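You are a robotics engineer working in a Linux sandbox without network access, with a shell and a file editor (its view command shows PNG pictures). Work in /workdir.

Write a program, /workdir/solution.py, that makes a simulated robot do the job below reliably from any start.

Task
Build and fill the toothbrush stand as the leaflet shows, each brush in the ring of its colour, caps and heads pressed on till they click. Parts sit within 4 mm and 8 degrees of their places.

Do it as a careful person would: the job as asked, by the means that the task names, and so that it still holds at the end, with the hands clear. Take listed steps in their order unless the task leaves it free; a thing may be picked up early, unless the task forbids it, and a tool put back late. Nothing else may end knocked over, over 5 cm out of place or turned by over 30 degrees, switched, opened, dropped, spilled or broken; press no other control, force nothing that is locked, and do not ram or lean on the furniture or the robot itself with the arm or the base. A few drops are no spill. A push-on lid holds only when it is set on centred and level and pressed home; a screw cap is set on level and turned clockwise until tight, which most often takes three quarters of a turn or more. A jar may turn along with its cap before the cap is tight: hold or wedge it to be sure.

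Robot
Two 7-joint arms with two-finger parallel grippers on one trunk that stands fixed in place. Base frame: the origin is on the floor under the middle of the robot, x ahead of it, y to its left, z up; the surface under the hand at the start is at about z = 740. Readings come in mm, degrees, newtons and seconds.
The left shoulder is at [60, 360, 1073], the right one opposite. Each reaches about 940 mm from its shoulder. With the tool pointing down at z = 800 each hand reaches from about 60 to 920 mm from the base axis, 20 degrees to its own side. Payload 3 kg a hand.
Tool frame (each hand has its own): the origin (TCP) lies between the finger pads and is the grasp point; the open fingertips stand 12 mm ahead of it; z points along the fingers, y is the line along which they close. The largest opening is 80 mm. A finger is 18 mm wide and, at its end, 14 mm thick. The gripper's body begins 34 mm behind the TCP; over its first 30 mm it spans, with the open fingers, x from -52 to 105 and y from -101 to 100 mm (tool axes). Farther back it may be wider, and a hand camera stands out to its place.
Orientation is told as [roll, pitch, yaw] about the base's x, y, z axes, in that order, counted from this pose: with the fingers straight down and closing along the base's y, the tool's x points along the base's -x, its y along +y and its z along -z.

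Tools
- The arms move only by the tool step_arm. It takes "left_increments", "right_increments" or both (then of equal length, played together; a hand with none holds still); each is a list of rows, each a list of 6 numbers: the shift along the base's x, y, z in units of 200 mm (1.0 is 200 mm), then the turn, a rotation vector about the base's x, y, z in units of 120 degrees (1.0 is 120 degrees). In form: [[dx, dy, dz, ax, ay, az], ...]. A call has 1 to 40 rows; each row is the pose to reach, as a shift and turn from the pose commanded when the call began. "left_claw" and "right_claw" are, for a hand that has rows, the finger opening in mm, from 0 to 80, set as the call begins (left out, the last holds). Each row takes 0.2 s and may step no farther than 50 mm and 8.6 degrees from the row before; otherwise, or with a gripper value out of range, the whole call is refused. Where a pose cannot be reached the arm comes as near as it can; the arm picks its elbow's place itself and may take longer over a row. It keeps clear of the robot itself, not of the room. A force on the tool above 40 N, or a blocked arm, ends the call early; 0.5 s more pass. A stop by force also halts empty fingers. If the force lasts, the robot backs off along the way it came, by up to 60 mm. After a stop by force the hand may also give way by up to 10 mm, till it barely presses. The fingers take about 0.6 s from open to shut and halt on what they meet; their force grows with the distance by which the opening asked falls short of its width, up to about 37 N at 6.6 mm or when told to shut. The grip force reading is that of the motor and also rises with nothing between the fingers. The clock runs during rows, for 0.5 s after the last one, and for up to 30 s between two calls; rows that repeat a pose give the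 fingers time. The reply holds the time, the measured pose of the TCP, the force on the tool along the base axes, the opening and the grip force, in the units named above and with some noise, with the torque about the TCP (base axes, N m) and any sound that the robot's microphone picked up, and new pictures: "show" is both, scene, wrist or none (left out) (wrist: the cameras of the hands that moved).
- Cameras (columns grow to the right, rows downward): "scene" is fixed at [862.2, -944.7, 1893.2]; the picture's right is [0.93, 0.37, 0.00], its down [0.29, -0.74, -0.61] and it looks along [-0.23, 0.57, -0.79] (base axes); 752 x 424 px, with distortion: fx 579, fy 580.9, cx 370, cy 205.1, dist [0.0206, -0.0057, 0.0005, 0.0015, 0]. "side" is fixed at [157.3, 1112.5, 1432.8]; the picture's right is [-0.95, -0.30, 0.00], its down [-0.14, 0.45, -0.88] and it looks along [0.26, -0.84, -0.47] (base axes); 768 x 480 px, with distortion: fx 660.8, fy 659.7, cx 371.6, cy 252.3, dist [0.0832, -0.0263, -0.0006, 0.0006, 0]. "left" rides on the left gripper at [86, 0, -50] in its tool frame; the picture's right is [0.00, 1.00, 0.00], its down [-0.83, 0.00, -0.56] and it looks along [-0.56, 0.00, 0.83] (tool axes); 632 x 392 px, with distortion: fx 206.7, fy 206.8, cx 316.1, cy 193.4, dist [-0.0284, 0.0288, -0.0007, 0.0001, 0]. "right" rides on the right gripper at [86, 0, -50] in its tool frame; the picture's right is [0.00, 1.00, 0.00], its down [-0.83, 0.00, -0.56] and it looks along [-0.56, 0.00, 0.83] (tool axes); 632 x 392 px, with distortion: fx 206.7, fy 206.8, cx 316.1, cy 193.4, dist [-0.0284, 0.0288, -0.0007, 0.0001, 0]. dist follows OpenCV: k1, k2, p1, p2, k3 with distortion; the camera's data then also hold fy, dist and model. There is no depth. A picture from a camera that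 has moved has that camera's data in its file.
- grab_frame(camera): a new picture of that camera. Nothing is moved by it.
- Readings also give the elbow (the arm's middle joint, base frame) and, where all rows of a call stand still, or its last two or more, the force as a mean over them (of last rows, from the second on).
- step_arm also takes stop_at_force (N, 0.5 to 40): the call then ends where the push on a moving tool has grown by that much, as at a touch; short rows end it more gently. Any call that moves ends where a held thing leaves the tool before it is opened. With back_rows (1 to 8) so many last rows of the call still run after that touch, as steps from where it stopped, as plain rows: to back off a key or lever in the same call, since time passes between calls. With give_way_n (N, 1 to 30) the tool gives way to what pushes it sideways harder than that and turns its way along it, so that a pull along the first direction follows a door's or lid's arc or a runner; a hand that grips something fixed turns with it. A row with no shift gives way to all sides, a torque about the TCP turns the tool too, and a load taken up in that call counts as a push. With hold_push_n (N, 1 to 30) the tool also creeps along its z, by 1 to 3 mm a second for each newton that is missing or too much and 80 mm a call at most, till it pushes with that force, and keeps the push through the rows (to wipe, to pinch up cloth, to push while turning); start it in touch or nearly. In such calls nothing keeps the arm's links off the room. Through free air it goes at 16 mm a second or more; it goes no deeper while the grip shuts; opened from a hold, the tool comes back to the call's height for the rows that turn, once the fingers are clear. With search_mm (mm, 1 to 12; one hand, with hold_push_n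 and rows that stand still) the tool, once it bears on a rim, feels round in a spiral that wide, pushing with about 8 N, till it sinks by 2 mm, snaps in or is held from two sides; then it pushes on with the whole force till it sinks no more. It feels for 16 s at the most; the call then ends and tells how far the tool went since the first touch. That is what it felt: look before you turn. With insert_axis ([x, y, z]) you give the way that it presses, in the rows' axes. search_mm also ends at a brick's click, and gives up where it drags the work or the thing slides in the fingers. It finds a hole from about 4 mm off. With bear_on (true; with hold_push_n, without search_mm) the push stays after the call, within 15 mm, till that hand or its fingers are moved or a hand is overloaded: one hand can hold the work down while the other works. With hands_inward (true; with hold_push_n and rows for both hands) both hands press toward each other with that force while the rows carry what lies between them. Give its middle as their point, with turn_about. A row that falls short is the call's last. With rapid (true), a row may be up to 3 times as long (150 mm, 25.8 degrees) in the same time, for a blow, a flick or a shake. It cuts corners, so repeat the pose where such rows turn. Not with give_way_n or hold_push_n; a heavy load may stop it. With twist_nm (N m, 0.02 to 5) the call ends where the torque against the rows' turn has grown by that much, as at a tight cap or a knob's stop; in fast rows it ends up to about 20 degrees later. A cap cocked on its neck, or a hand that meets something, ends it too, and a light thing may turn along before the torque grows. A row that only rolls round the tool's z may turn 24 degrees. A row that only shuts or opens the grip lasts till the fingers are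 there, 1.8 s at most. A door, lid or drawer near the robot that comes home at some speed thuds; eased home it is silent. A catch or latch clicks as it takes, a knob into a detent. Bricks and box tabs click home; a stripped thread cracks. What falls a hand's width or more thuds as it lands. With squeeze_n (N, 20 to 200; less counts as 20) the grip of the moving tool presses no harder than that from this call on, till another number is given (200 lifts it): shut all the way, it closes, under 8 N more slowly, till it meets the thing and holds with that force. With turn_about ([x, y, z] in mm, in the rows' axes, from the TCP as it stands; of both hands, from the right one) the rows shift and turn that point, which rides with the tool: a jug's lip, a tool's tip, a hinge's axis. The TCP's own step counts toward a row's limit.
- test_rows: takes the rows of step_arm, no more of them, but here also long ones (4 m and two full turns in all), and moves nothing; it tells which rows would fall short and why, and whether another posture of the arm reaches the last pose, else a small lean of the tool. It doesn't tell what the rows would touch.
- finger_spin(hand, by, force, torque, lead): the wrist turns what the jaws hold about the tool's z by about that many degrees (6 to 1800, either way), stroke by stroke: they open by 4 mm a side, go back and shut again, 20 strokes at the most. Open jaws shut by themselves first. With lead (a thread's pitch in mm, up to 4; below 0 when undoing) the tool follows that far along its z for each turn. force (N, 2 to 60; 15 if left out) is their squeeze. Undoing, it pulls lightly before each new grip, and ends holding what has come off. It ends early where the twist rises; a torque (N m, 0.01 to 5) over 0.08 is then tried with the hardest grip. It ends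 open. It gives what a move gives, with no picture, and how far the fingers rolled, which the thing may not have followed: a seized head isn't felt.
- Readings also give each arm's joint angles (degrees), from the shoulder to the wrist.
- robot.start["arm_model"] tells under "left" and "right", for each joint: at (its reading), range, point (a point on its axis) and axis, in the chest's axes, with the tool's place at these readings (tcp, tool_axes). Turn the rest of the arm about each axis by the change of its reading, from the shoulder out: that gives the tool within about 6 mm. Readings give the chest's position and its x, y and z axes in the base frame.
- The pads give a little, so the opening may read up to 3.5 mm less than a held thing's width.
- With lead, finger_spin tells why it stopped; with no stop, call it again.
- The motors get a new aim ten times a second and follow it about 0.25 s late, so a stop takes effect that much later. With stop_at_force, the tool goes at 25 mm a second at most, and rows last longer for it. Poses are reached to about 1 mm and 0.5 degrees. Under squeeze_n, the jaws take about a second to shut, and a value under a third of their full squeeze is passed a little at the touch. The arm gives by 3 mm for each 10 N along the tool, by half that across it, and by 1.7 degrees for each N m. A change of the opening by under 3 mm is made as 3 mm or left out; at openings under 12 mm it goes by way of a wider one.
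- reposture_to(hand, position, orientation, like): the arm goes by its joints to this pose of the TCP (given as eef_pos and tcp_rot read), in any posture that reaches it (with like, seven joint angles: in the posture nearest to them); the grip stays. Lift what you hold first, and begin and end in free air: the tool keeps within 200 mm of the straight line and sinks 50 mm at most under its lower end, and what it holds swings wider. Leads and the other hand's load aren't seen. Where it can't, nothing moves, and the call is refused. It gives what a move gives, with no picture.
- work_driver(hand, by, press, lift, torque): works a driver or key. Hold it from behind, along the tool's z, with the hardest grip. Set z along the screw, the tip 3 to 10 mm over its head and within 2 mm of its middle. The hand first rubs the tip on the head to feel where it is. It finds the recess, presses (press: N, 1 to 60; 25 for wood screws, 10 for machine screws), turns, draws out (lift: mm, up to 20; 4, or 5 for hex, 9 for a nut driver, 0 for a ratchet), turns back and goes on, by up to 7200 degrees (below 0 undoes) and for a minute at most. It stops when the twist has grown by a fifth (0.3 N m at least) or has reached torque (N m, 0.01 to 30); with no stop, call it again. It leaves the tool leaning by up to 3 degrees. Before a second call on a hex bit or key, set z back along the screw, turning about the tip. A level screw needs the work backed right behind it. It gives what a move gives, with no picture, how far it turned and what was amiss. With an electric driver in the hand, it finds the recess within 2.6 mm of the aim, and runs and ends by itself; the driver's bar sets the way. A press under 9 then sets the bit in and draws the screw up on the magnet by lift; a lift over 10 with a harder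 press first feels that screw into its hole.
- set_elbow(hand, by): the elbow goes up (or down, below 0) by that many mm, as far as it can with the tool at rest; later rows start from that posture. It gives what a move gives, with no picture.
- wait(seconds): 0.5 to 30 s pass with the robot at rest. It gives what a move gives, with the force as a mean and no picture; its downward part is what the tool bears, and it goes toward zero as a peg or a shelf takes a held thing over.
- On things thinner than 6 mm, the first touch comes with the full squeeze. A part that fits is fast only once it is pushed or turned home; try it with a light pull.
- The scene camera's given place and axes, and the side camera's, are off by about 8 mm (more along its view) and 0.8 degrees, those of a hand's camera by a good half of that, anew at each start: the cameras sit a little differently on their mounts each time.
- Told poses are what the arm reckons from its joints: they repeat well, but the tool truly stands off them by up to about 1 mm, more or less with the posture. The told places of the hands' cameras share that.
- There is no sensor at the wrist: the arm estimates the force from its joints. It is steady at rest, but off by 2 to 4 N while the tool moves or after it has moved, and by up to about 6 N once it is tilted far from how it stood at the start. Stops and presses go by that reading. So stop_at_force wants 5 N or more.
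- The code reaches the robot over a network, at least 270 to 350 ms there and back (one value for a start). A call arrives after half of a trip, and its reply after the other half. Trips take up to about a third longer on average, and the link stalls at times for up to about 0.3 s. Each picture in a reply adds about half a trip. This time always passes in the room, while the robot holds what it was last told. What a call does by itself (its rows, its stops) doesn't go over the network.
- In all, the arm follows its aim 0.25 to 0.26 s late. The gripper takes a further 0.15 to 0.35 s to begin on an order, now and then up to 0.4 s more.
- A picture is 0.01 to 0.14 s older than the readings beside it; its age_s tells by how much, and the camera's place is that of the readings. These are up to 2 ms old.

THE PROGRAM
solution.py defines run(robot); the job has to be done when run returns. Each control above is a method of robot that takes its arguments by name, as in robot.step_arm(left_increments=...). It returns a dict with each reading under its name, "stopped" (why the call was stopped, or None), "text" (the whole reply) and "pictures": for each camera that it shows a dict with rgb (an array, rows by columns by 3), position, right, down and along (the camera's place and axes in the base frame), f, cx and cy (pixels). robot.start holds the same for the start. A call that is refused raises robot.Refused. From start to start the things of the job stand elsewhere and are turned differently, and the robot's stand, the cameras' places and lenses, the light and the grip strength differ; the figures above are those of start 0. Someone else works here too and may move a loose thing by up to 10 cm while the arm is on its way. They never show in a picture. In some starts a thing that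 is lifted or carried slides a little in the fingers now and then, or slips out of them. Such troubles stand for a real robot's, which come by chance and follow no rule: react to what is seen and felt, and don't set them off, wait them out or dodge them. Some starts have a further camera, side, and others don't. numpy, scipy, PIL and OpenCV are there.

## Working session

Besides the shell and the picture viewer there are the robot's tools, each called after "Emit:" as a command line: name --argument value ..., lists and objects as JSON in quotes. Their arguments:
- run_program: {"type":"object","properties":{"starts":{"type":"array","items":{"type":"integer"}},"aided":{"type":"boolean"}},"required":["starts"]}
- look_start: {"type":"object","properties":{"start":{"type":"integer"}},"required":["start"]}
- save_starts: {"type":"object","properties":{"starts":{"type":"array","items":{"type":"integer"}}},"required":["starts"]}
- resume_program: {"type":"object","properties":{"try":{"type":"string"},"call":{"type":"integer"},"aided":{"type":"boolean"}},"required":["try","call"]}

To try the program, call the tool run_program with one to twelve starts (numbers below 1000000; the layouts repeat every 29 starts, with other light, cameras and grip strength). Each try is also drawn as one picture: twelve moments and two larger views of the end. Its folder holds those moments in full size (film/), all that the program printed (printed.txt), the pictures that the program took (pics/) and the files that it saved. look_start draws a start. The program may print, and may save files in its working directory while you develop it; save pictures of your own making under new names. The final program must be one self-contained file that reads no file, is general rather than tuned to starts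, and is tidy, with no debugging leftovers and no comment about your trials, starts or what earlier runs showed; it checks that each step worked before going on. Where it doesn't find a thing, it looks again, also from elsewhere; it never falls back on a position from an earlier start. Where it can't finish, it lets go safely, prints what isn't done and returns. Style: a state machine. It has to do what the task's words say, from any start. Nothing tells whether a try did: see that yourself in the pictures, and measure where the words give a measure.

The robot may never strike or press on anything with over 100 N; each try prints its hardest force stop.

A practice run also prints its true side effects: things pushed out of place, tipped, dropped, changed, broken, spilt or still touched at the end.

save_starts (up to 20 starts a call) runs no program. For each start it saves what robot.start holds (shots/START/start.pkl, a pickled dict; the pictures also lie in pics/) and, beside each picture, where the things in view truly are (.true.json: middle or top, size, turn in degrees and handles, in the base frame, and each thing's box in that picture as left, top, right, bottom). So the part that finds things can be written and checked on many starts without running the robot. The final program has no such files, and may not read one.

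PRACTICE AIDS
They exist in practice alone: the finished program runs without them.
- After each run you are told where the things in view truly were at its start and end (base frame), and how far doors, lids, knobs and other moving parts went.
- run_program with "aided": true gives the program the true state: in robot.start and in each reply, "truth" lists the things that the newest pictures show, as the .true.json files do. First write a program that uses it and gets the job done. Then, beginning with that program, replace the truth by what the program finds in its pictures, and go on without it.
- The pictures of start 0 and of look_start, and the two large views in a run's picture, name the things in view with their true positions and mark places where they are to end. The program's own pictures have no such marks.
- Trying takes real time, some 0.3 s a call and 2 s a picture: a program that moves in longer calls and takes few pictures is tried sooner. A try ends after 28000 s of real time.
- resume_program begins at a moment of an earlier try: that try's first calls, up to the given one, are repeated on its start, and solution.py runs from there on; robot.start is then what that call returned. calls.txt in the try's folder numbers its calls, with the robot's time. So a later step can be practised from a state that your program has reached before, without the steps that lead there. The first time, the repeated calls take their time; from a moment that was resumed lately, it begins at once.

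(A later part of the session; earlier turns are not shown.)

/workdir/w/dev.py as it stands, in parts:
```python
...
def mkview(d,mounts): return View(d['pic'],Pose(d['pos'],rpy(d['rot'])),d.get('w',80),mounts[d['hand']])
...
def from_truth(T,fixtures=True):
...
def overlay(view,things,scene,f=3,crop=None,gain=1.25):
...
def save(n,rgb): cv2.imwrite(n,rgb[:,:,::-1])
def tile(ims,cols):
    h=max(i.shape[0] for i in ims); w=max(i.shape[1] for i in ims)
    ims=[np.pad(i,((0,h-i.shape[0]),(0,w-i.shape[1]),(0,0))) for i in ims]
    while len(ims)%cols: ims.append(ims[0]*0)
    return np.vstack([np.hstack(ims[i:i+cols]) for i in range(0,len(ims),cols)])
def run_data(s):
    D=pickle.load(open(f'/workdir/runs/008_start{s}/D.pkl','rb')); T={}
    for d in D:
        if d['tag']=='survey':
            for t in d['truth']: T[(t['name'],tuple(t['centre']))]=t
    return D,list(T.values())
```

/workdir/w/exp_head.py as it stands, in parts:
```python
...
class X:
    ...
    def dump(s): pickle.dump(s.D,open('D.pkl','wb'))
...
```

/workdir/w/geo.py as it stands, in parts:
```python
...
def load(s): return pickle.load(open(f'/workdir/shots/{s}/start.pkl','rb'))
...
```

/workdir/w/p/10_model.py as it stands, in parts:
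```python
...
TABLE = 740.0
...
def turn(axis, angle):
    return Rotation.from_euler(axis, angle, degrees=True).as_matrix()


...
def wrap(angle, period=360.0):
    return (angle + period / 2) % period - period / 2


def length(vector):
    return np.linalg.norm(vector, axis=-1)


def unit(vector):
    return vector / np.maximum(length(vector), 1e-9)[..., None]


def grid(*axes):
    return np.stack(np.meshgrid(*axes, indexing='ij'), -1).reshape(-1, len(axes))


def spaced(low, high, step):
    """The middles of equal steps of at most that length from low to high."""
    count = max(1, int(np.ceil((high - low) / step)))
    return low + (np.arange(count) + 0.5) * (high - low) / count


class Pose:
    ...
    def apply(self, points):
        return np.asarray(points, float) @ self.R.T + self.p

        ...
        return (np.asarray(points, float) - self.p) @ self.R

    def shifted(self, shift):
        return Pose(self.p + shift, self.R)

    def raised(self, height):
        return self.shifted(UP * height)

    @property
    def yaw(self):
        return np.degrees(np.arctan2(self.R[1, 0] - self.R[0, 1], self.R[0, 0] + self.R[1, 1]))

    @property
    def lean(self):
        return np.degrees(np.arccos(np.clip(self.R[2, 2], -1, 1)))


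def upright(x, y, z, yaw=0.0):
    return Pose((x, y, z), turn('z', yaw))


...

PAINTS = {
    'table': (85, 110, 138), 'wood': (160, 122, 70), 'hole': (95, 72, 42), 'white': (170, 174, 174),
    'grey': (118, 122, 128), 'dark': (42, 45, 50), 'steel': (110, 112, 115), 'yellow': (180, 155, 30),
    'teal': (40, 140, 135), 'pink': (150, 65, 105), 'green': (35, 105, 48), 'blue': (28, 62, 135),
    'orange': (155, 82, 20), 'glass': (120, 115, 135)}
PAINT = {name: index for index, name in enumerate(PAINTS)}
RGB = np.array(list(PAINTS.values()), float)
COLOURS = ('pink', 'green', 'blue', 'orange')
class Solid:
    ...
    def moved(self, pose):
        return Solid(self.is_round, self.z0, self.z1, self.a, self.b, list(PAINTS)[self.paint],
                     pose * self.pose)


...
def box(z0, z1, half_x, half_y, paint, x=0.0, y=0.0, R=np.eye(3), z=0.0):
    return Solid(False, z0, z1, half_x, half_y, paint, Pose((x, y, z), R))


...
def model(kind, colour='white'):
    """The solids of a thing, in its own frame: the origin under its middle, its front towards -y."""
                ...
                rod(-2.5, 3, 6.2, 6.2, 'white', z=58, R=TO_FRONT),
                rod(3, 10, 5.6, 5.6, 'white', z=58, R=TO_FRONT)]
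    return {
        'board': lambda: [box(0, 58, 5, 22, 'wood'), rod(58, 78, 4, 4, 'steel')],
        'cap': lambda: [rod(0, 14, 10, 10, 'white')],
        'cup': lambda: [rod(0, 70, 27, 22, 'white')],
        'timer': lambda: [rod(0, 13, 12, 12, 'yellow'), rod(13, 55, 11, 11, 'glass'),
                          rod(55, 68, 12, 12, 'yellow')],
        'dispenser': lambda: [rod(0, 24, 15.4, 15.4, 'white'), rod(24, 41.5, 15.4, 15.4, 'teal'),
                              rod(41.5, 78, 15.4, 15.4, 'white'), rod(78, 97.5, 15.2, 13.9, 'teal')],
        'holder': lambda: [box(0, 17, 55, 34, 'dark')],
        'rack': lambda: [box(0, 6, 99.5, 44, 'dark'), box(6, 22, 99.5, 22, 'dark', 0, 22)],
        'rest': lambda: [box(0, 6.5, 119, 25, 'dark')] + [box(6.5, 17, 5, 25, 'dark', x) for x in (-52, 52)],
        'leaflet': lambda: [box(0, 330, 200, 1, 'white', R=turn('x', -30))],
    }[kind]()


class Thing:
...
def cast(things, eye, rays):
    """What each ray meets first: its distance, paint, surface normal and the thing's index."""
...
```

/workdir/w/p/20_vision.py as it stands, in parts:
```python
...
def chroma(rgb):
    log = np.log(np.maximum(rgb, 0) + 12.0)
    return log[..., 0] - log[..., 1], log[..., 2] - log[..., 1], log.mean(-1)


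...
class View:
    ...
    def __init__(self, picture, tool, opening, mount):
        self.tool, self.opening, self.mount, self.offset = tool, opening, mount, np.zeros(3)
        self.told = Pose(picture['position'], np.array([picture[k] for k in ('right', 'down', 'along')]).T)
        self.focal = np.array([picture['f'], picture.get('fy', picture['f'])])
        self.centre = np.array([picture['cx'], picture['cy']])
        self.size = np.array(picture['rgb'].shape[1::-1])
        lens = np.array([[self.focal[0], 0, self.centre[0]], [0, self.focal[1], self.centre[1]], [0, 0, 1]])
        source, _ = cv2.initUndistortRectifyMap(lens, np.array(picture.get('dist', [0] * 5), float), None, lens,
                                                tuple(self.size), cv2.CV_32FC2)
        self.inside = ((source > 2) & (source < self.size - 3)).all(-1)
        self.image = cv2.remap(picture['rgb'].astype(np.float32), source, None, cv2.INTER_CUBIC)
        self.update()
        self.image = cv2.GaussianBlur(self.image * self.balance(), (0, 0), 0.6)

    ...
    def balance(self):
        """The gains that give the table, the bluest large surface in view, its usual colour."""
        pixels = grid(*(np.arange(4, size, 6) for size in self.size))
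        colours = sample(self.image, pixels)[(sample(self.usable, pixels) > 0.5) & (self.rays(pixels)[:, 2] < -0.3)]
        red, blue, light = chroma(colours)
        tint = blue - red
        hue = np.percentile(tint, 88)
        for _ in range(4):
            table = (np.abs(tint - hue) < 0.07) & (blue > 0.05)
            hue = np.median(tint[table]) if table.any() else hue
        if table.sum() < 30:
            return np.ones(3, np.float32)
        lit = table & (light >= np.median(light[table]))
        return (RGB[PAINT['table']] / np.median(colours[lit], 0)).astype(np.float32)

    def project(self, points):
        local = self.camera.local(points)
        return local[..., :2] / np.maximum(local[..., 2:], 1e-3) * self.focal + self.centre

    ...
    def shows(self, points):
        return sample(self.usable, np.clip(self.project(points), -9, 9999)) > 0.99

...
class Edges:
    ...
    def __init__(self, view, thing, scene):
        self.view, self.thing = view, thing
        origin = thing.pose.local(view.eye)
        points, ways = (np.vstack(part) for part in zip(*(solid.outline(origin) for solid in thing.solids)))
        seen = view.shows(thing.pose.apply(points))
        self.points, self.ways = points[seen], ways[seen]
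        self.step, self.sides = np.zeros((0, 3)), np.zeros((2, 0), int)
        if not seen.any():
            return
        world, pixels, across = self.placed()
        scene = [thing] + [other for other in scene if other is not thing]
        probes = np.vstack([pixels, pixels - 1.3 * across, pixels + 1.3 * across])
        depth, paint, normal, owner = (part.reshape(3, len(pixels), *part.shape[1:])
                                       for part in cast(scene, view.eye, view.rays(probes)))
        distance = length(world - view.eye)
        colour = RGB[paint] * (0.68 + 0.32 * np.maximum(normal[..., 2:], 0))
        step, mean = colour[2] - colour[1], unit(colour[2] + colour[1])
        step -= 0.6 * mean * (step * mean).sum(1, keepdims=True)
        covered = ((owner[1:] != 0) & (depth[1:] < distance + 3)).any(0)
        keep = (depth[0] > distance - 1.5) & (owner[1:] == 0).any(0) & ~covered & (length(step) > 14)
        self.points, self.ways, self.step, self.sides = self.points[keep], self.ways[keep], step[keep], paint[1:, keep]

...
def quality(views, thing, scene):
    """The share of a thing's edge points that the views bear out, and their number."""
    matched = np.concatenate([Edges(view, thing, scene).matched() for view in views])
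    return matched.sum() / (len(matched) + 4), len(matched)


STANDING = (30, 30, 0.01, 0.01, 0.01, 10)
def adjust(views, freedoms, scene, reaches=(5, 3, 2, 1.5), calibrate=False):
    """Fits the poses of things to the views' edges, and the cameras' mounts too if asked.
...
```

```bash
cd /workdir/w; python3 - <<'E'
s=open('p/10_model.py').read()
a=s.index("PAINTS = {"); b=s.index("PAINT = {")
s=s[:a]+"""PAINTS = {
    'table': (93, 110, 130), 'wood': (132, 107, 74), 'hole': (67, 51, 32), 'white': (162, 162, 162),
    'grey': (103, 108, 116), 'dark': (38, 41, 45), 'steel': (112, 113, 116), 'yellow': (160, 135, 35),
    'teal': (38, 114, 118), 'pink': (132, 72, 98), 'green': (48, 102, 65), 'blue': (36, 64, 118),
    'orange': (140, 84, 30), 'glass': (125, 105, 110)}
"""+s[b:]
s=s.replace("""    @property
    def centre(self):
        return self.pose.apply(self.middle)
""","""    @property
    def centre(self):
        return self.pose.apply(self.middle)

    def distance(self, points):
        local = self.pose.local(points)
        return np.min([solid.distance(local) for solid in self.solids if not solid.flat], 0)
""")
open('p/10_model.py','w').write(s)
s=open('p/20_vision.py').read()
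s=s.replace("(0.68 + 0.32 * np.maximum","(0.64 + 0.36 * np.maximum").replace("length(step) > 14","length(step) > 11")
open('p/20_vision.py','w').write(s)
E
cat > p/30_search.py <<'E'


def template(thing, scene=()):
    """Points on a thing and on what lies round it, by paint, from the thing's place in plan."""
    spread = thing.radius + 14
    plan = grid(*[np.linspace(-spread, spread, 91)] * 2, [0])
    found = []
    for way in ((0, 0, 1), (0.6, 0, 1), (-0.6, 0, 1), (0, 0.6, 1), (0, -0.6, 1)):
        eye = thing.centre + 3000 * np.array(way)
        rays = unit(thing.centre + plan - eye)
        depth, paint, _, owner = cast([thing, *scene], eye, rays)
        keep = owner == 0
        if not found:
            gap = cv2.distanceTransform((~keep).reshape(91, 91).astype(np.uint8), cv2.DIST_L2, 3).ravel()
            keep = keep | ((gap * spread / 45 > 5) & (gap * spread / 45 < 14))
        found.append(np.c_[eye + rays * depth[:, None] - thing.pose.p * (1, 1, 0), paint][keep])
    found = np.vstack(found)
    found = found[np.random.default_rng(0).permutation(len(found))]
    groups = {index: found[found[:, 3] == index, :3] for index in range(len(PAINTS))
              if index not in (PAINT['steel'], PAINT['glass'], PAINT['hole'])}
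    return {index: points[:40] for index, points in groups.items() if len(points) > 12}


class Plan:
    """The views' paints laid out on level planes over a part of the table."""

    def __init__(self, views, low, high, step, border):
        self.views, self.step, self.border = views, step, int(border / step) + 2
        self.low = np.array(low, float)
        self.shape = (np.subtract(high, low) / step).astype(int) + 1
        self.layers = {}

    def layer(self, z, paint):
        if (z, paint) not in self.layers:
            corner = np.r_[self.low - self.border * self.step, z]
            size = tuple(self.shape[::-1] + 2 * self.border)
            total = np.full((*size[::-1], 2), (0.1, 0.4), np.float32)
            for view in self.views:
                local = view.camera.R.T @ np.c_[(0, self.step, 0), (self.step, 0, 0), corner - view.eye]
                mapping = np.vstack([view.focal[:, None] * local[:2] + view.centre[:, None] * local[2], local[2]])
                if z < view.eye[2] - 30:
                    total += cv2.warpPerspective(np.dstack([view.paints[paint] * view.usable, view.usable]), mapping,
                                                 size, flags=cv2.INTER_LINEAR | cv2.WARP_INVERSE_MAP)
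            self.layers[z, paint] = total[..., 0] / total[..., 1]
        return self.layers[z, paint]

    def scores(self, groups, yaw):
        """For each cell, how well the template fits there when turned by yaw."""
        product = np.ones(self.shape, np.float32)
        for paint, points in groups.items():
            total = np.zeros(self.shape, np.float32)
            cells = np.round((points @ turn('z', yaw).T)[:, :2] / self.step).astype(int) + self.border
            for (i, j), z in zip(cells, np.round(points[:, 2] / 5) * 5):
                total += self.layer(z, paint)[i:i + self.shape[0], j:j + self.shape[1]]
            product *= total / len(points)
        return product ** (1 / len(groups))


def candidates(views, thing, low, high, step, yaws, count):
    """The likeliest poses in a part of the table, for a thing at its present height and lean."""
    groups = template(thing)
    plan = Plan(views, low, high, step, max(length(points[:, :2]).max() for points in groups.values()))
    best, best_yaw = np.zeros(plan.shape, np.float32), np.zeros(plan.shape)
    for yaw in yaws:
        score = plan.scores(groups, yaw)
        best_yaw[score > best] = yaw
        best = np.maximum(best, score)
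    size = 2 * int(10 / step) + 1
    cells = np.argwhere(best >= cv2.dilate(best, np.ones((size, size), np.uint8)))
    cells = cells[np.argsort(-best[tuple(cells.T)])[:count]]
    return [Pose((*(plan.low + cell * step), thing.pose.p[2]), turn('z', best_yaw[tuple(cell)]) @ thing.pose.R)
            for cell in cells]


def coverage(views, thing, scene):
    """The share of a thing's visible surface that shows the right paint, for its worst main paint."""
    paints, values = [], []
    scene = [thing] + [other for other in scene if other is not thing]
    for view in views:
        ball = grid(*[np.linspace(-1, 1, 41)] * 2) * thing.radius
        points = thing.centre + ball @ view.camera.R[:, :2].T
        points = points[view.shows(points)]
        if len(points):
            _, paint, _, owner = cast(scene, view.eye, unit(points - view.eye))
            column, row = np.round(view.project(points[owner == 0])).astype(int).T
            paints.append(paint[owner == 0])
            values.append(view.paints[paints[-1], row, column] > 0.25)
    paints, values = np.concatenate(paints + [[]]), np.concatenate(values + [[]])
    main = [paint for paint in np.unique(paints) if (paints == paint).mean() > 0.15
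            and paint not in (PAINT['glass'], PAINT['steel'], PAINT['hole'])]
    return min([values[paints == paint].mean() for paint in main], default=0.0)


def belief(views, thing, scene):
    """From 0 to 1, how well the views bear out that the thing is where its pose says."""
    return quality(views, thing, scene)[0] * min(1.0, coverage(views, thing, scene) / 0.7)


def search(views, thing, scene, low, high, step=4.0, yaws=None, count=6, freedom=STANDING):
    """Looks for a thing between the corners low and high. Gives the best belief and its pose."""
    start, results = thing.pose, [(0.0, thing.pose)]
    others = [other for other in scene if other is not thing]
    if yaws is None:
        is_round = all(solid.is_round for solid in thing.solids) and (start.lean < 20 or start.lean > 160)
        yaws = [0] if is_round else spaced(0, 360, min(12.0, np.degrees(7 / thing.radius)))
    for pose in candidates(views, thing, low, high, step, yaws, count):
        thing.pose = pose
        if all(other.distance(thing.centre[None])[0] > 2 for other in others):
            adjust(views, {thing: freedom}, others, (7, 4, 3, 2))
            results.append((belief(views, thing, others), thing.pose))
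    thing.pose = start
    return max(results, key=lambda result: result[0])


def assembly(kind, members):
    """One thing made of several that stand together, given in the frame of the whole."""
    return Thing(kind, upright(0, 0, TABLE), solids=[solid.moved(member.pose) for member in members
                                                     for solid in member.solids])


def groups_at_start():
    """The things on the table as they are laid out, each group in its own frame."""
    slots = (-75, -25, 25, 75)
    return [
        [Thing('base', Pose())],
        [Thing('rest', Pose()), Thing('shelf', Pose((0, 0, 17)))],
        [Thing('holder', Pose())] + [Thing('board', Pose((x, 0, 5))) for x in (-30, 30)],
        [Thing('rack', Pose())] + [Thing('handle', Pose((x, 20, 6)), 'glass') for x in slots]
        + [Thing('head', Pose((x, -29, 6)), 'glass') for x in slots],
    ] + [[Thing(kind, Pose())] for kind in ('leaflet', 'cup', 'cup', 'dispenser', 'timer', 'cap', 'cap')]


def assign_colours(views, things, scene):
    """Gives four handles, or four heads, the four colours in the way that the views show best."""
    votes = np.zeros((len(things), len(COLOURS)))
    for view, (index, thing) in itertools.product(views, enumerate(things)):
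        band = next(solid for solid in thing.solids if solid.paint == PAINT[thing.colour])
        points = thing.pose.apply(grid([-4, 0, 4], [-4, 0, 4], np.linspace(band.z0, band.z1, 9)))
        points = points[view.shows(points)]
        if len(points):
            _, paint, _, owner = cast(scene, view.eye, unit(points - view.eye))
            pixels = view.project(points[(owner == scene.index(thing)) & (paint == band.paint)])
            column, row = np.round(pixels).astype(int).T
            votes[index] += [view.paints[PAINT[colour], row, column].sum() for colour in COLOURS]
    shares = votes / (votes.sum(1, keepdims=True) + 1)
    order = max(itertools.permutations(range(len(COLOURS))), key=lambda o: shares[np.arange(len(o)), o].sum())
    for thing, index in zip(things, order):
        thing.colour, thing.solids = COLOURS[index], model(thing.kind, COLOURS[index])
E
cat > t5.py <<'E'
from dev import *
for s in map(int,sys.argv[1:]):
    D,T=run_data(s); M={'left':np.zeros(6),'right':np.zeros(6)}
    V=[mkview(d,M) for d in D if d['tag']=='survey']; ST=from_truth(T); S=[]; t0=time.time(); line=''
    for g in groups_at_start():
        w=assembly(g[0].kind,g)
        b,p=search(V,w,S,(200,-800),(1100,800))
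        for m in g: m.pose=p*m.pose
        S+=g
        tt=[t for t in ST if t.kind==w.kind]
        e=min([(length((t.pose.p-p.p)[:2]),wrap(t.pose.yaw-p.yaw)) for t in tt],default=(0,0))
        line+=f' {w.kind[:4]} {b:.2f}/{e[0]:.0f}'+(f'/{e[1]:.0f}' if len(g)>1 or w.kind=='base' else '')
        if w.kind=='leaflet': line+=f'{p.p[:2].round()} {p.yaw:.0f}'
    for k in('handle','head'): assign_colours(V,[t for t in S if t.kind==k],S)
    print(s,line,''.join(t.colour[0] for t in S if t.kind in('handle','head')),round(time.time()-t0),flush=True)
    pickle.dump([(t.kind,t.colour,t.pose.p,t.pose.R) for t in S],open(f'det{s}.pkl','wb'))
E
(python3 t5.py 100 101 102 103 104 105 > o1.txt 2>&1 &  python3 t5.py 106 107 108 109 110 111 > o2.txt 2>&1; wait); cat o1.txt o2.txt
```

```text
100  base 0.83/5/-0 rest 0.72/3/-1 hold 0.67/2/180 rack 0.69/3/-0 leaf 0.14/0[696. 759.] 160 cup 0.77/3 cup 0.17/435 disp 0.42/4 time 0.71/3 cap 0.85/4 cap 0.82/3 gopbbpog 8
101  base 0.63/3/-0 rest 0.60/2/1 hold 0.63/3/1 rack 0.67/3/0 leaf 0.24/0[838. -50.] 93 cup 0.70/4 cup 0.70/2 disp 0.00/566 time 0.57/3 cap 0.77/3 cap 0.68/3 gopbbpog 8
102  base 0.43/8/2 rest 0.59/7/1 hold 0.36/6/-172 rack 0.28/3/-2 leaf 0.14/0[1026.  108.] 53 cup 0.46/14 cup 0.35/15 disp 0.26/3 time 0.37/3 cap 0.52/11 cap 0.44/358 gopbbpog 8
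103  base 0.56/5/-1 rest 0.65/2/-1 hold 0.48/5/-1 rack 0.63/4/-0 leaf 0.16/0[883.  70.] 73 cup 0.68/10 cup 0.54/5 disp 0.20/2 time 0.47/7 cap 0.51/5 cap 0.50/685 gopbbpog 8
104  base 0.65/3/-0 rest 0.79/4/-0 hold 0.59/3/180 rack 0.73/2/-0 leaf 0.16/0[988. -76.] 111 cup 0.81/1 cup 0.66/2 disp 0.44/2 time 0.71/2 cap 0.80/2 cap 0.72/1 gopbbpog 7
105  base 0.66/5/-0 rest 0.64/6/0 hold 0.59/7/180 rack 0.58/5/1 leaf 0.32/0[935.  63.] 115 cup 0.77/8 cup 0.74/6 disp 0.37/3 time 0.60/3 cap 0.82/7 cap 0.79/9 gopbbpog 7
106  base 0.65/8/-0 rest 0.52/4/3 hold 0.49/3/-0 rack 0.73/8/0 leaf 0.10/0[694. 665.] 163 cup 0.56/3 cup 0.52/4 disp 0.31/7 time 0.44/8 cap 0.87/3 cap 0.76/3 gopbbpog 8
107  base 0.62/5/0 rest 0.50/11/-2 hold 0.48/3/-180 rack 0.09/1040/75 leaf 0.12/0[695. 749.] 160 cup 0.76/3 cup 0.67/4 disp 0.33/3 time 0.53/4 cap 0.60/5 cap 0.53/4 bpogbopg 8
108  base 0.53/6/1 rest 0.59/8/-0 hold 0.41/11/180 rack 0.49/4/0 leaf 0.26/0[968.  16.] 119 cup 0.52/11 cup 0.32/390 disp 0.11/10 time 0.44/4 cap 0.43/243 cap 0.41/310 gopbbpog 8
109  base 0.73/1/-0 rest 0.79/6/-0 hold 0.58/4/179 rack 0.67/3/1 leaf 0.14/0[804.  39.] 114 cup 0.16/812 cup 0.12/811 disp 0.65/2 time 0.68/2 cap 0.79/5 cap 0.11/122 gopbbpog 8
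110  base 0.42/4/-0 rest 0.52/5/0 hold 0.54/1/0 rack 0.12/1018/91 leaf 0.20/0[940. -77.] 120 cup 0.61/4 cup 0.54/3 disp 0.13/3 time 0.41/1 cap 0.44/5 cap 0.33/104 opbgpbog 7
111  base 0.64/6/0 rest 0.65/9/-0 hold 0.53/10/1 rack 0.10/949/79 leaf 0.27/0[955. 137.] 51 cup 0.65/6 cup 0.51/7 disp 0.25/8 time 0.29/8 cap 0.85/13 cap 0.47/110 pogbbpog 7
```

```bash
cd /workdir/w; cat > t6.py <<'E'
from dev import *
MM=pickle.load(open('m100.pkl','rb'))
for s in map(int,sys.argv[1:]):
    D,T=run_data(s); M=MM[s]
    V=[mkview(d,M) for d in D if d['tag']=='survey']; ST=from_truth(T); line=''; done=set()
    for g in groups_at_start():
        w=assembly(g[0].kind,g)
        if w.kind in done or w.kind=='leaflet': continue
        done.add(w.kind)
        yaws=[0] if all(x.is_round for x in w.solids) else spaced(0,360,min(12.0,np.degrees(7/w.radius)))
        c=candidates(V,w,(200,-800),(1100,800),4.,yaws,40)
        for t in [t for t in ST if t.kind==w.kind]:
            r=[i for i,p in enumerate(c) if length((t.pose.p-p.p)[:2])<12]
            w.pose=t.pose; sc=[o for o in ST if length((o.centre-w.centre)[:2])>w.radius*.9]
            adjust(V,{w:STANDING},sc)
            line+=f' {w.kind[:4]} {r[:1]} {quality(V,w,sc)[0]:.2f}/{coverage(V,w,sc):.2f}'
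    print(s,line,flush=True)
E
(python3 t6.py 100 101 102 103 104 105 > o1.txt 2>&1 &  python3 t6.py 106 107 108 109 110 111 > o2.txt 2>&1; wait); cat o1.txt o2.txt
cat > t7.py <<'E'
from dev import *
MM=pickle.load(open('m100.pkl','rb')); ims=[]
for s,i in((109,0),(111,5),(100,2)):
    D,T=run_data(s); v=[mkview(d,MM[s]) for d in D if d['tag']=='survey'][i]
    P=v.paints; ims+=[np.clip(v.image*1.3,0,255).astype(np.uint8),(np.dstack([P[PAINT['white']],P[PAINT['dark']],P[PAINT['table']]])*255).astype(np.uint8)]
save('a.png',tile(ims[0::2]+ims[1::2],3))
E
python3 t7.py
```

```text
100  base [0] 0.99/0.97 rest [0] 0.84/0.90 hold [0] 0.94/0.73 rack [3] 0.81/0.80 cup [7] 0.86/0.91 cup [0] 0.95/0.91 disp [0] 0.77/0.58 time [0] 0.77/0.65 cap [0] 0.96/0.84 cap [1] 0.97/0.75
101  base [0] 0.99/0.99 rest [0] 0.85/0.95 hold [0] 0.94/0.65 rack [2] 0.79/0.81 cup [0] 0.93/0.94 cup [1] 0.89/0.93 disp [6] 0.59/0.36 time [0] 0.73/0.63 cap [0] 0.95/0.81 cap [1] 0.97/0.76
102  base [0] 0.99/0.96 rest [0] 0.89/0.83 hold [0] 0.90/0.72 rack [6] 0.80/0.81 cup [1] 0.94/0.96 cup [0] 0.91/0.96 disp [0] 0.72/0.53 time [0] 0.83/0.67 cap [1] 0.97/0.83 cap [0] 0.97/0.81
103  base [0] 1.00/0.98 rest [0] 0.84/0.86 hold [0] 0.91/0.69 rack [3] 0.77/0.80 cup [0] 0.88/0.95 cup [1] 0.94/0.91 disp [0] 0.71/0.42 time [0] 0.78/0.63 cap [0] 0.95/0.82 cap [1] 0.90/0.72
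104  base [0] 0.99/0.97 rest [0] 0.91/0.87 hold [0] 0.94/0.52 rack [6] 0.79/0.81 cup [0] 0.87/0.94 cup [1] 0.94/0.92 disp [0] 0.76/0.67 time [0] 0.82/0.69 cap [0] 0.97/0.80 cap [1] 0.97/0.70
105  base [0] 1.00/0.98 rest [0] 0.88/0.82 hold [0] 0.96/0.55 rack [4] 0.83/0.81 cup [0] 0.82/0.94 cup [1] 0.90/0.92 disp [0] 0.75/0.47 time [0] 0.77/0.67 cap [1] 0.95/0.74 cap [0] 0.95/0.76
106  base [0] 0.99/0.96 rest [0] 0.87/0.82 hold [0] 0.91/0.69 rack [3] 0.80/0.79 cup [0] 0.84/0.93 cup [1] 0.86/0.93 disp [0] 0.78/0.56 time [0] 0.83/0.64 cap [0] 0.95/0.84 cap [1] 0.96/0.78
107  base [0] 1.00/0.96 rest [0] 0.88/0.92 hold [0] 0.93/0.64 rack [7] 0.80/0.82 cup [0] 0.89/0.96 cup [1] 0.91/0.95 disp [0] 0.76/0.43 time [0] 0.76/0.68 cap [0] 0.97/0.81 cap [1] 0.94/0.78
108  base [0] 1.00/0.97 rest [0] 0.89/0.94 hold [0] 0.93/0.60 rack [3] 0.79/0.82 cup [4] 0.89/0.89 cup [0] 0.94/0.93 disp [0] 0.74/0.55 time [0] 0.80/0.64 cap [1] 0.92/0.69 cap [0] 0.97/0.80
109  base [0] 0.99/0.98 rest [0] 0.89/0.73 hold [0] 0.93/0.60 rack [0] 0.80/0.87 cup [9] 0.94/0.95 cup [] 0.92/0.98 disp [0] 0.88/0.68 time [0] 0.83/0.72 cap [0] 0.95/0.90 cap [] 0.76/1.00
110  base [0] 0.99/0.98 rest [0] 0.86/0.84 hold [0] 0.92/0.72 rack [10] 0.76/0.84 cup [1] 0.85/0.95 cup [0] 0.88/0.92 disp [0] 0.66/0.49 time [0] 0.79/0.61 cap [1] 0.92/0.72 cap [0] 0.97/0.83
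111  base [0] 0.99/0.96 rest [0] 0.88/0.92 hold [0] 0.96/0.61 rack [6] 0.81/0.87 cup [0] 0.89/0.94 cup [1] 0.86/0.94 disp [0] 0.67/0.61 time [0] 0.82/0.64 cap [1] 0.75/0.82 cap [0] 0.94/0.74
```

View /workdir/w/a.png

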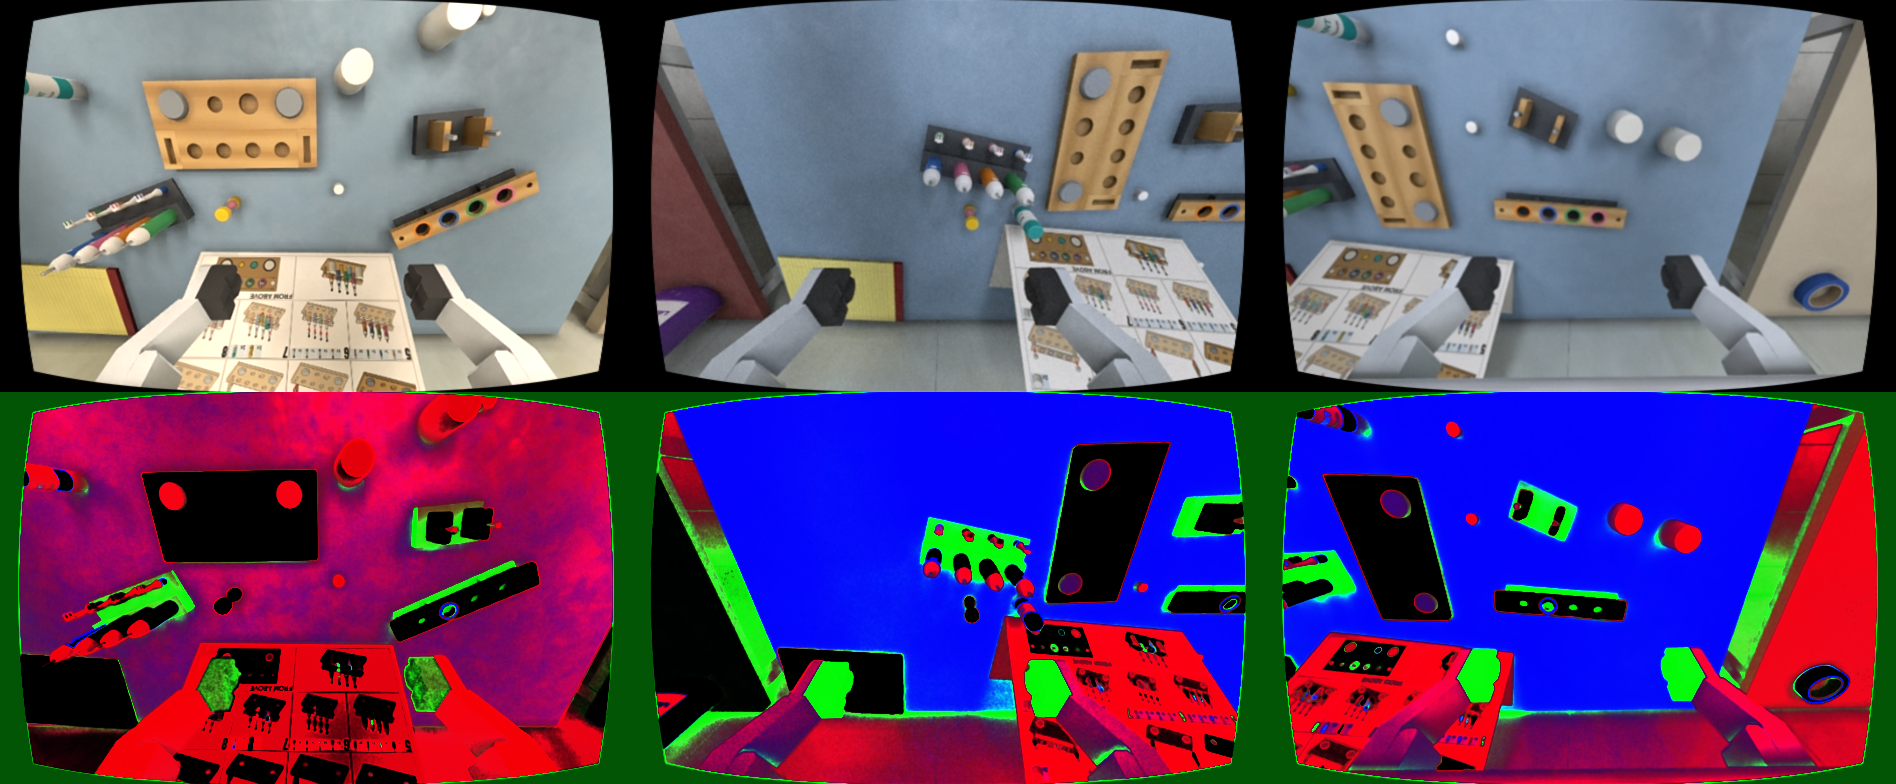

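```bash
cd /workdir/w; python3 - <<'E'
s=open('p/20_vision.py').read()
a=s.index("        red, blue, light = chroma(colours)"); b=s.index("    def project(self")
s=s[:a]+"""        red, blue, light = chroma(colours)
        tint = blue - red
        hue = np.percentile(tint, 88, method='nearest')
        for _ in range(4):
            hue = np.percentile(tint[np.abs(tint - hue) < 0.06], 50, method='nearest')
        table = np.abs(tint - hue) < 0.06
        lit = table & (light >= np.median(light[table]))
        return (RGB[PAINT['table']] / np.maximum(np.median(colours[lit], 0), 1)).astype(np.float32)

"""+s[b:]
s=s.replace("self.image = cv2.GaussianBlur(self.image * self.balance(), (0, 0), 0.6)","self.gains = self.balance()\n        self.image = cv2.GaussianBlur(self.image * self.gains, (0, 0), 0.6)")
open('p/20_vision.py','w').write(s)
s=open('p/30_search.py').read()
s=s.replace("def candidates(",'''def table_extent(views):
    """The near right and the far left corner of the table."""
    plan = Plan(views, (100, -900), (1300, 900), 5.0, 0)
    top = cv2.morphologyEx((plan.layer(TABLE, PAINT['table']) > 0.5).astype(np.uint8), cv2.MORPH_OPEN, np.ones((9, 9)))
    cells = np.argwhere(top) - plan.border
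    return plan.low + cells.min(0) * plan.step, plan.low + cells.max(0) * plan.step


def candidates(''')
open('p/30_search.py','w').write(s)
E
cat > t8.py <<'E'
from dev import *
MM=pickle.load(open('m100.pkl','rb'))
for s in map(int,sys.argv[1:]):
    D,T=run_data(s); M=MM[s]
    V=[mkview(d,M) for d in D if d['tag']=='survey']; ST=from_truth(T); S=[]; t0=time.time(); line=''
    G=np.array([mkview(d,M).gains for d in D if d['hand']=='left']); lo,hi=table_extent(V)
    print('  gains',G.mean(0),G.std(0),(G[:,0]/G[:,2]).std().round(3),lo,hi)
    for g in groups_at_start():
        w=assembly(g[0].kind,g)
        b,p=search(V,w,S,lo+20,hi-20,yaws=spaced(-135,-45,2) if w.kind=='leaflet' else None)
        for m in g: m.pose=p*m.pose
        S+=g
        tt=[t for t in ST if t.kind==w.kind]
        e=min([(length((t.pose.p-p.p)[:2]),wrap(t.pose.yaw-p.yaw)) for t in tt],default=(0,0))
        line+=f' {w.kind[:4]} {b:.2f}/{e[0]:.0f}'+(f'/{e[1]:.0f}' if len(g)>1 or w.kind=='base' else '')
        if w.kind=='leaflet': line+=f'{p.p[:2].round()} {p.yaw:.0f}'
    for k in('handle','head'): assign_colours(V,[t for t in S if t.kind==k],S)
    print(s,line,''.join(t.colour[0] for t in S if t.kind in('handle','head')),round(time.time()-t0),flush=True)
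    pickle.dump([(t.kind,t.colour,t.pose.p,t.pose.R) for t in S],open(f'det{s}.pkl','wb'))
E
(python3 t8.py 100 101 102 103 104 105 > o1.txt 2>&1 &  python3 t8.py 106 107 108 109 110 111 > o2.txt 2>&1; wait); cat o1.txt o2.txt
```

```text
  gains [1.06 1.01 1.02] [0.05 0.04 0.04] 0.006 [ 420. -695.] [1140.  700.]
100  base 0.99/1/-0 rest 0.84/1/-0 hold 0.94/0/-180 rack 0.81/0/-0 leaf 0.12/0[943. 197.] -128 cup 0.95/0 cup 0.26/436 disp 0.64/1 time 0.73/0 cap 0.97/0 cap 0.96/0 gopbbpog 6
  gains [1.02 1.08 1.18] [0.06 0.06 0.07] 0.007 [ 275. -695.] [985. 695.]
101  base 0.99/1/-0 rest 0.85/1/0 hold 0.89/1/-180 rack 0.79/0/-0 leaf 0.15/0[703. 123.] -102 cup 0.94/1 cup 0.90/0 disp 0.30/1 time 0.66/1 cap 0.96/1 cap 0.95/1 gopbbpog 6
  gains [1.1  1.12 1.22] [0.06 0.06 0.07] 0.004 [ 420. -795.] [1140.  600.]
102  base 0.99/1/0 rest 0.89/1/1 hold 0.90/1/-0 rack 0.81/0/0 leaf 0.17/0[936. 212.] -135 cup 0.93/0 cup 0.90/0 disp 0.54/1 time 0.78/0 cap 0.97/0 cap 0.97/0 gopbbpog 6
  gains [1.11 1.05 1.08] [0.08 0.07 0.08] 0.004 [ 325. -695.] [1040.  700.]
103  base 1.00/1/-0 rest 0.84/1/-0 hold 0.92/1/-180 rack 0.76/0/-0 leaf 0.51/0[803. 280.] -90 cup 0.94/1 cup 0.88/0 disp 0.43/0 time 0.70/0 cap 0.95/1 cap 0.90/0 gopbbpog 6
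  gains [1.06 1.06 1.1 ] [0.09 0.09 0.09] 0.004 [ 420. -645.] [1140.  750.]
104  base 0.99/0/0 rest 0.90/1/-0 hold 0.71/0/-180 rack 0.79/0/-0 leaf 0.15/0[905. 186.] -132 cup 0.95/1 cup 0.87/0 disp 0.65/0 time 0.81/1 cap 0.98/0 cap 0.97/0 gopbbpog 6
  gains [0.88 0.94 1.04] [0.08 0.08 0.09] 0.006 [ 370. -595.] [1090.  800.]
105  base 0.99/1/-0 rest 0.87/1/0 hold 0.75/1/180 rack 0.83/0/0 leaf 0.18/0[892. 421.] -124 cup 0.89/1 cup 0.82/0 disp 0.49/1 time 0.72/1 cap 0.96/0 cap 0.96/0 gopbbpog 6
  gains [0.91 0.95 1.04] [0.06 0.07 0.07] 0.005 [ 420. -795.] [1140.  600.]
106  base 0.99/0/-0 rest 0.87/0/0 hold 0.90/0/-0 rack 0.80/0/0 leaf 0.59/0[ 845. -115.] -88 cup 0.85/0 cup 0.84/0 disp 0.63/1 time 0.77/1 cap 0.97/0 cap 0.95/0 gopbbpog 6
  gains [1.09 1.05 1.06] [0.05 0.05 0.05] 0.003 [ 420. -695.] [1135.  700.]
107  base 1.00/0/0 rest 0.88/1/0 hold 0.84/1/0 rack 0.80/0/-0 leaf 0.19/0[910. 148.] -113 cup 0.91/0 cup 0.89/1 disp 0.46/1 time 0.74/0 cap 0.97/0 cap 0.94/0 gopbbpog 6
  gains [1.14 1.13 1.13] [0.14 0.13 0.14] 0.006 [ 370. -645.] [1090.  750.]
108  base 1.00/0/1 rest 0.89/1/0 hold 0.81/1/180 rack 0.80/0/0 leaf 0.20/0[774. 221.] -89 cup 0.94/0 cup 0.89/0 disp 0.58/1 time 0.72/1 cap 0.97/0 cap 0.93/0 gopbbpog 6
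  gains [0.82 0.9  1.05] [0.06 0.07 0.08] 0.003 [ 245. -645.] [940. 750.]
109  base 0.99/1/-0 rest 0.89/1/-0 hold 0.78/1/180 rack 0.80/0/-0 leaf 0.19/0[685. 147.] -92 cup 0.86/1 cup 0.21/364 disp 0.56/1 time 0.81/0 cap 0.95/0 cap 0.41/325 gopbbpog 6
  gains [0.95 1.01 1.13] [0.06 0.06 0.07] 0.002 [ 370. -695.] [1090.  700.]
110  base 0.99/0/-0 rest 0.86/1/0 hold 0.93/0/-180 rack 0.76/0/-0 leaf 0.13/0[768. -52.] -59 cup 0.89/0 cup 0.85/0 disp 0.45/1 time 0.70/1 cap 0.97/0 cap 0.78/0 gopbbpog 6
  gains [1.12 1.17 1.33] [0.1  0.1  0.11] 0.003 [ 420. -745.] [1135.  650.]
111  base 0.99/0/0 rest 0.88/0/-0 hold 0.84/0/-180 rack 0.81/0/0 leaf 0.59/0[822.  26.] -98 cup 0.88/0 cup 0.85/1 disp 0.57/1 time 0.72/1 cap 0.94/1 cap 0.88/0 gopbbpog 6
```

```bash
cd /workdir/w; cat > t9.py <<'E'
from dev import *
MM=pickle.load(open('m100.pkl','rb')); ims=[]
for s in range(100,112):
    D,T=run_data(s); V=[mkview(d,MM[s]) for d in D if d['tag']=='survey']; ST=from_truth(T); lo,hi=table_extent(V)
    w=Thing('x',upright(0,0,TABLE),solids=[box(0,24,205,1,'white',R=turn('x',-30))])
    c=candidates(V,w,lo+20,hi-20,4.,spaced(-135,-45,1.2),4)
    best=[]
    for a in (200,205,210,215):
      for lean in (20,25,30,35):
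        w.solids=[box(0,330,a,1,'white',R=turn('x',-lean))]; w=Thing('l',c[0],solids=w.solids)
        adjust(V,{w:STANDING},ST,(9,6,4,2)); best.append((round(quality(V,w,ST)[0],2),a,lean,w.pose))
    b=max(best,key=lambda x:x[0]); print(s,b[:3],b[3].p,round(b[3].yaw),[(p.p[:2].round().tolist(),round(p.yaw)) for p in c[:2]])
    w=Thing('l',b[3],solids=[box(0,330,b[1],1,'white',R=turn('x',-b[2]))])
    if s<106: v=min(V,key=lambda v:length(v.eye-w.centre)); ims.append(overlay(v,[w],ST,1))
save('a.png',tile(ims,3))
E
python3 t9.py
```

```text
100 (np.float64(0.21), 215, 35) [918.59  91.17 740.  ] -102 [([912.0, 89.0], -98), ([912.0, 73.0], -100)]
101 (np.float64(0.33), 210, 30) [692.2  149.39 740.  ] -85 [([699.0, 153.0], -85), ([707.0, 33.0], -84)]
102 (np.float64(0.98), 210, 30) [886.93  -1.53 740.  ] -99 [([892.0, -11.0], -100), ([916.0, 109.0], -101)]
103 (np.float64(0.98), 210, 30) [803.21  77.22 740.  ] -90 [([809.0, 73.0], -91), ([809.0, 17.0], -91)]
104 (np.float64(0.2), 205, 35) [907.39 105.48 740.  ] -97 [([888.0, 107.0], -94), ([888.0, 91.0], -95)]
105 (np.float64(0.98), 210, 30) [816.24 227.98 740.  ] -100 [([822.0, 221.0], -101), ([810.0, 165.0], -101)]
106 (np.float64(0.19), 215, 35) [888.47  17.43 740.  ] -93 [([860.0, 13.0], -89), ([864.0, -119.0], -89)]
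107 (np.float64(0.9), 210, 30) [906.22 -11.43 740.  ] -92 [([912.0, -15.0], -92), ([916.0, 117.0], -91)]
108 (np.float64(0.16), 205, 25) [856.95 186.13 740.  ] -96 [([834.0, 179.0], -88), ([838.0, 55.0], -89)]
109 (np.float64(0.98), 210, 30) [680.52  79.76 740.  ] -91 [([685.0, 75.0], -91), ([689.0, 203.0], -91)]
110 (np.float64(0.93), 210, 30) [825.96 -60.95 740.  ] -76 [([834.0, -67.0], -77), ([830.0, -55.0], -76)]
111 (np.float64(0.16), 200, 35) [823.76 131.61 740.  ] -91 [([848.0, 131.0], -95), ([844.0, 95.0], -95)]
```

View /workdir/w/a.png

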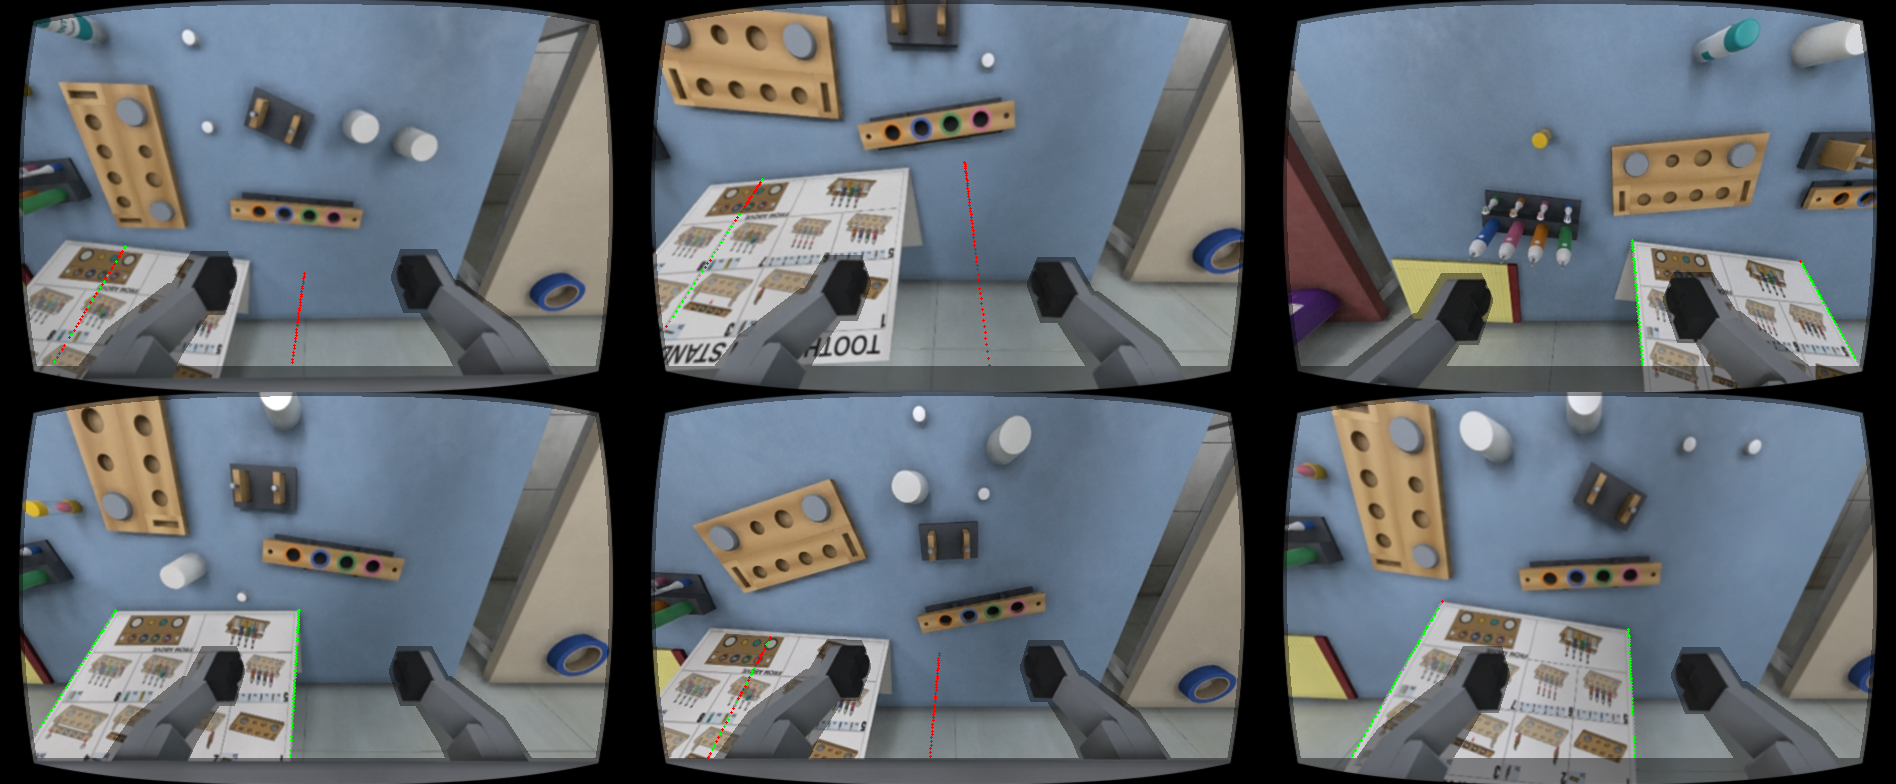

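```bash
cd /workdir/w; python3 - <<'E'
s=open('p/10_model.py').read()
s=s.replace("box(0, 330, 200, 1, 'white'","box(0, 330, 210, 1, 'white'")
open('p/10_model.py','w').write(s)
s=open('p/30_search.py').read()
s=s.replace("""    for way in ((0, 0, 1), (0.6, 0, 1), (-0.6, 0, 1), (0, 0.6, 1), (0, -0.6, 1)):
""","""    ways = ((0, 0, 1), (0.6, 0, 1), (-0.6, 0, 1), (0, 0.6, 1), (0, -0.6, 1))
    for way in ways[-1:] if thing.kind == 'leaflet' else ways:
""").replace("def template(thing, scene=()):","def template(thing):").replace("cast([thing, *scene], eye, rays)","cast([thing], eye, rays)")
s=s.replace("return {index: points[:40] for index","return {index: points[:max(40, int(thing.radius / 2))] for index")
open('p/30_search.py','w').write(s)
E
sed -i '/gains/d; s/^    for g in groups_at_start/    lo,hi=table_extent(V)\n    for g in groups_at_start/' t8.py
(python3 t8.py 100 101 102 103 104 105 > o1.txt 2>&1 &  python3 t8.py 106 107 108 109 110 111 > o2.txt 2>&1; wait); cat o1.txt o2.txt | cut -c1-4,72-
```

```text
100  0.03/0[664. 654.] -123 cup 0.95/0 cup 0.21/436 disp 0.64/1 time 0.73/0 cap 0.97/0 cap 0.96/0 gopbbpog 7
101 0.14/0[633.  49.] -71 cup 0.94/1 cup 0.90/0 disp 0.30/1 time 0.66/1 cap 0.96/1 cap 0.95/1 gopbbpog 7
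102 /0[873.   3.] -102 cup 0.93/0 cup 0.90/0 disp 0.54/1 time 0.78/0 cap 0.97/0 cap 0.97/0 gopbbpog 8
103  0.12/0[753. -59.] -50 cup 0.94/1 cup 0.66/0 disp 0.43/0 time 0.70/0 cap 0.95/1 cap 0.89/0 gopbbpog 8
104 0.25/0[840.   9.] -108 cup 0.95/1 cup 0.87/0 disp 0.65/0 time 0.81/1 cap 0.98/0 cap 0.97/0 gopbbpog 7
105 26/0[811. 250.] -107 cup 0.89/1 cup 0.82/0 disp 0.49/1 time 0.72/1 cap 0.96/0 cap 0.96/0 gopbbpog 7
106 7/0[ 855. -115.] -88 cup 0.85/0 cup 0.84/0 disp 0.63/1 time 0.77/1 cap 0.97/0 cap 0.95/0 gopbbpog 7
107 /0[881. -16.] -92 cup 0.91/0 cup 0.89/1 disp 0.46/1 time 0.74/0 cap 0.97/0 cap 0.94/0 gopbbpog 7
108 2/0[807.  77.] -98 cup 0.94/0 cup 0.89/0 disp 0.58/1 time 0.72/1 cap 0.97/0 cap 0.92/1 gopbbpog 7
109 0.71/0[672.  82.] -93 cup 0.86/1 cup 0.32/386 disp 0.56/1 time 0.81/0 cap 0.95/0 cap 0.51/325 gopbbpog 7
110 0.93/0[826. -61.] -76 cup 0.89/0 cup 0.85/0 disp 0.45/1 time 0.70/1 cap 0.97/0 cap 0.92/1 gopbbpog 7
111 /0[831.  13.] -95 cup 0.88/0 cup 0.85/1 disp 0.57/1 time 0.72/1 cap 0.94/1 cap 0.89/0 gopbbpog 8
```

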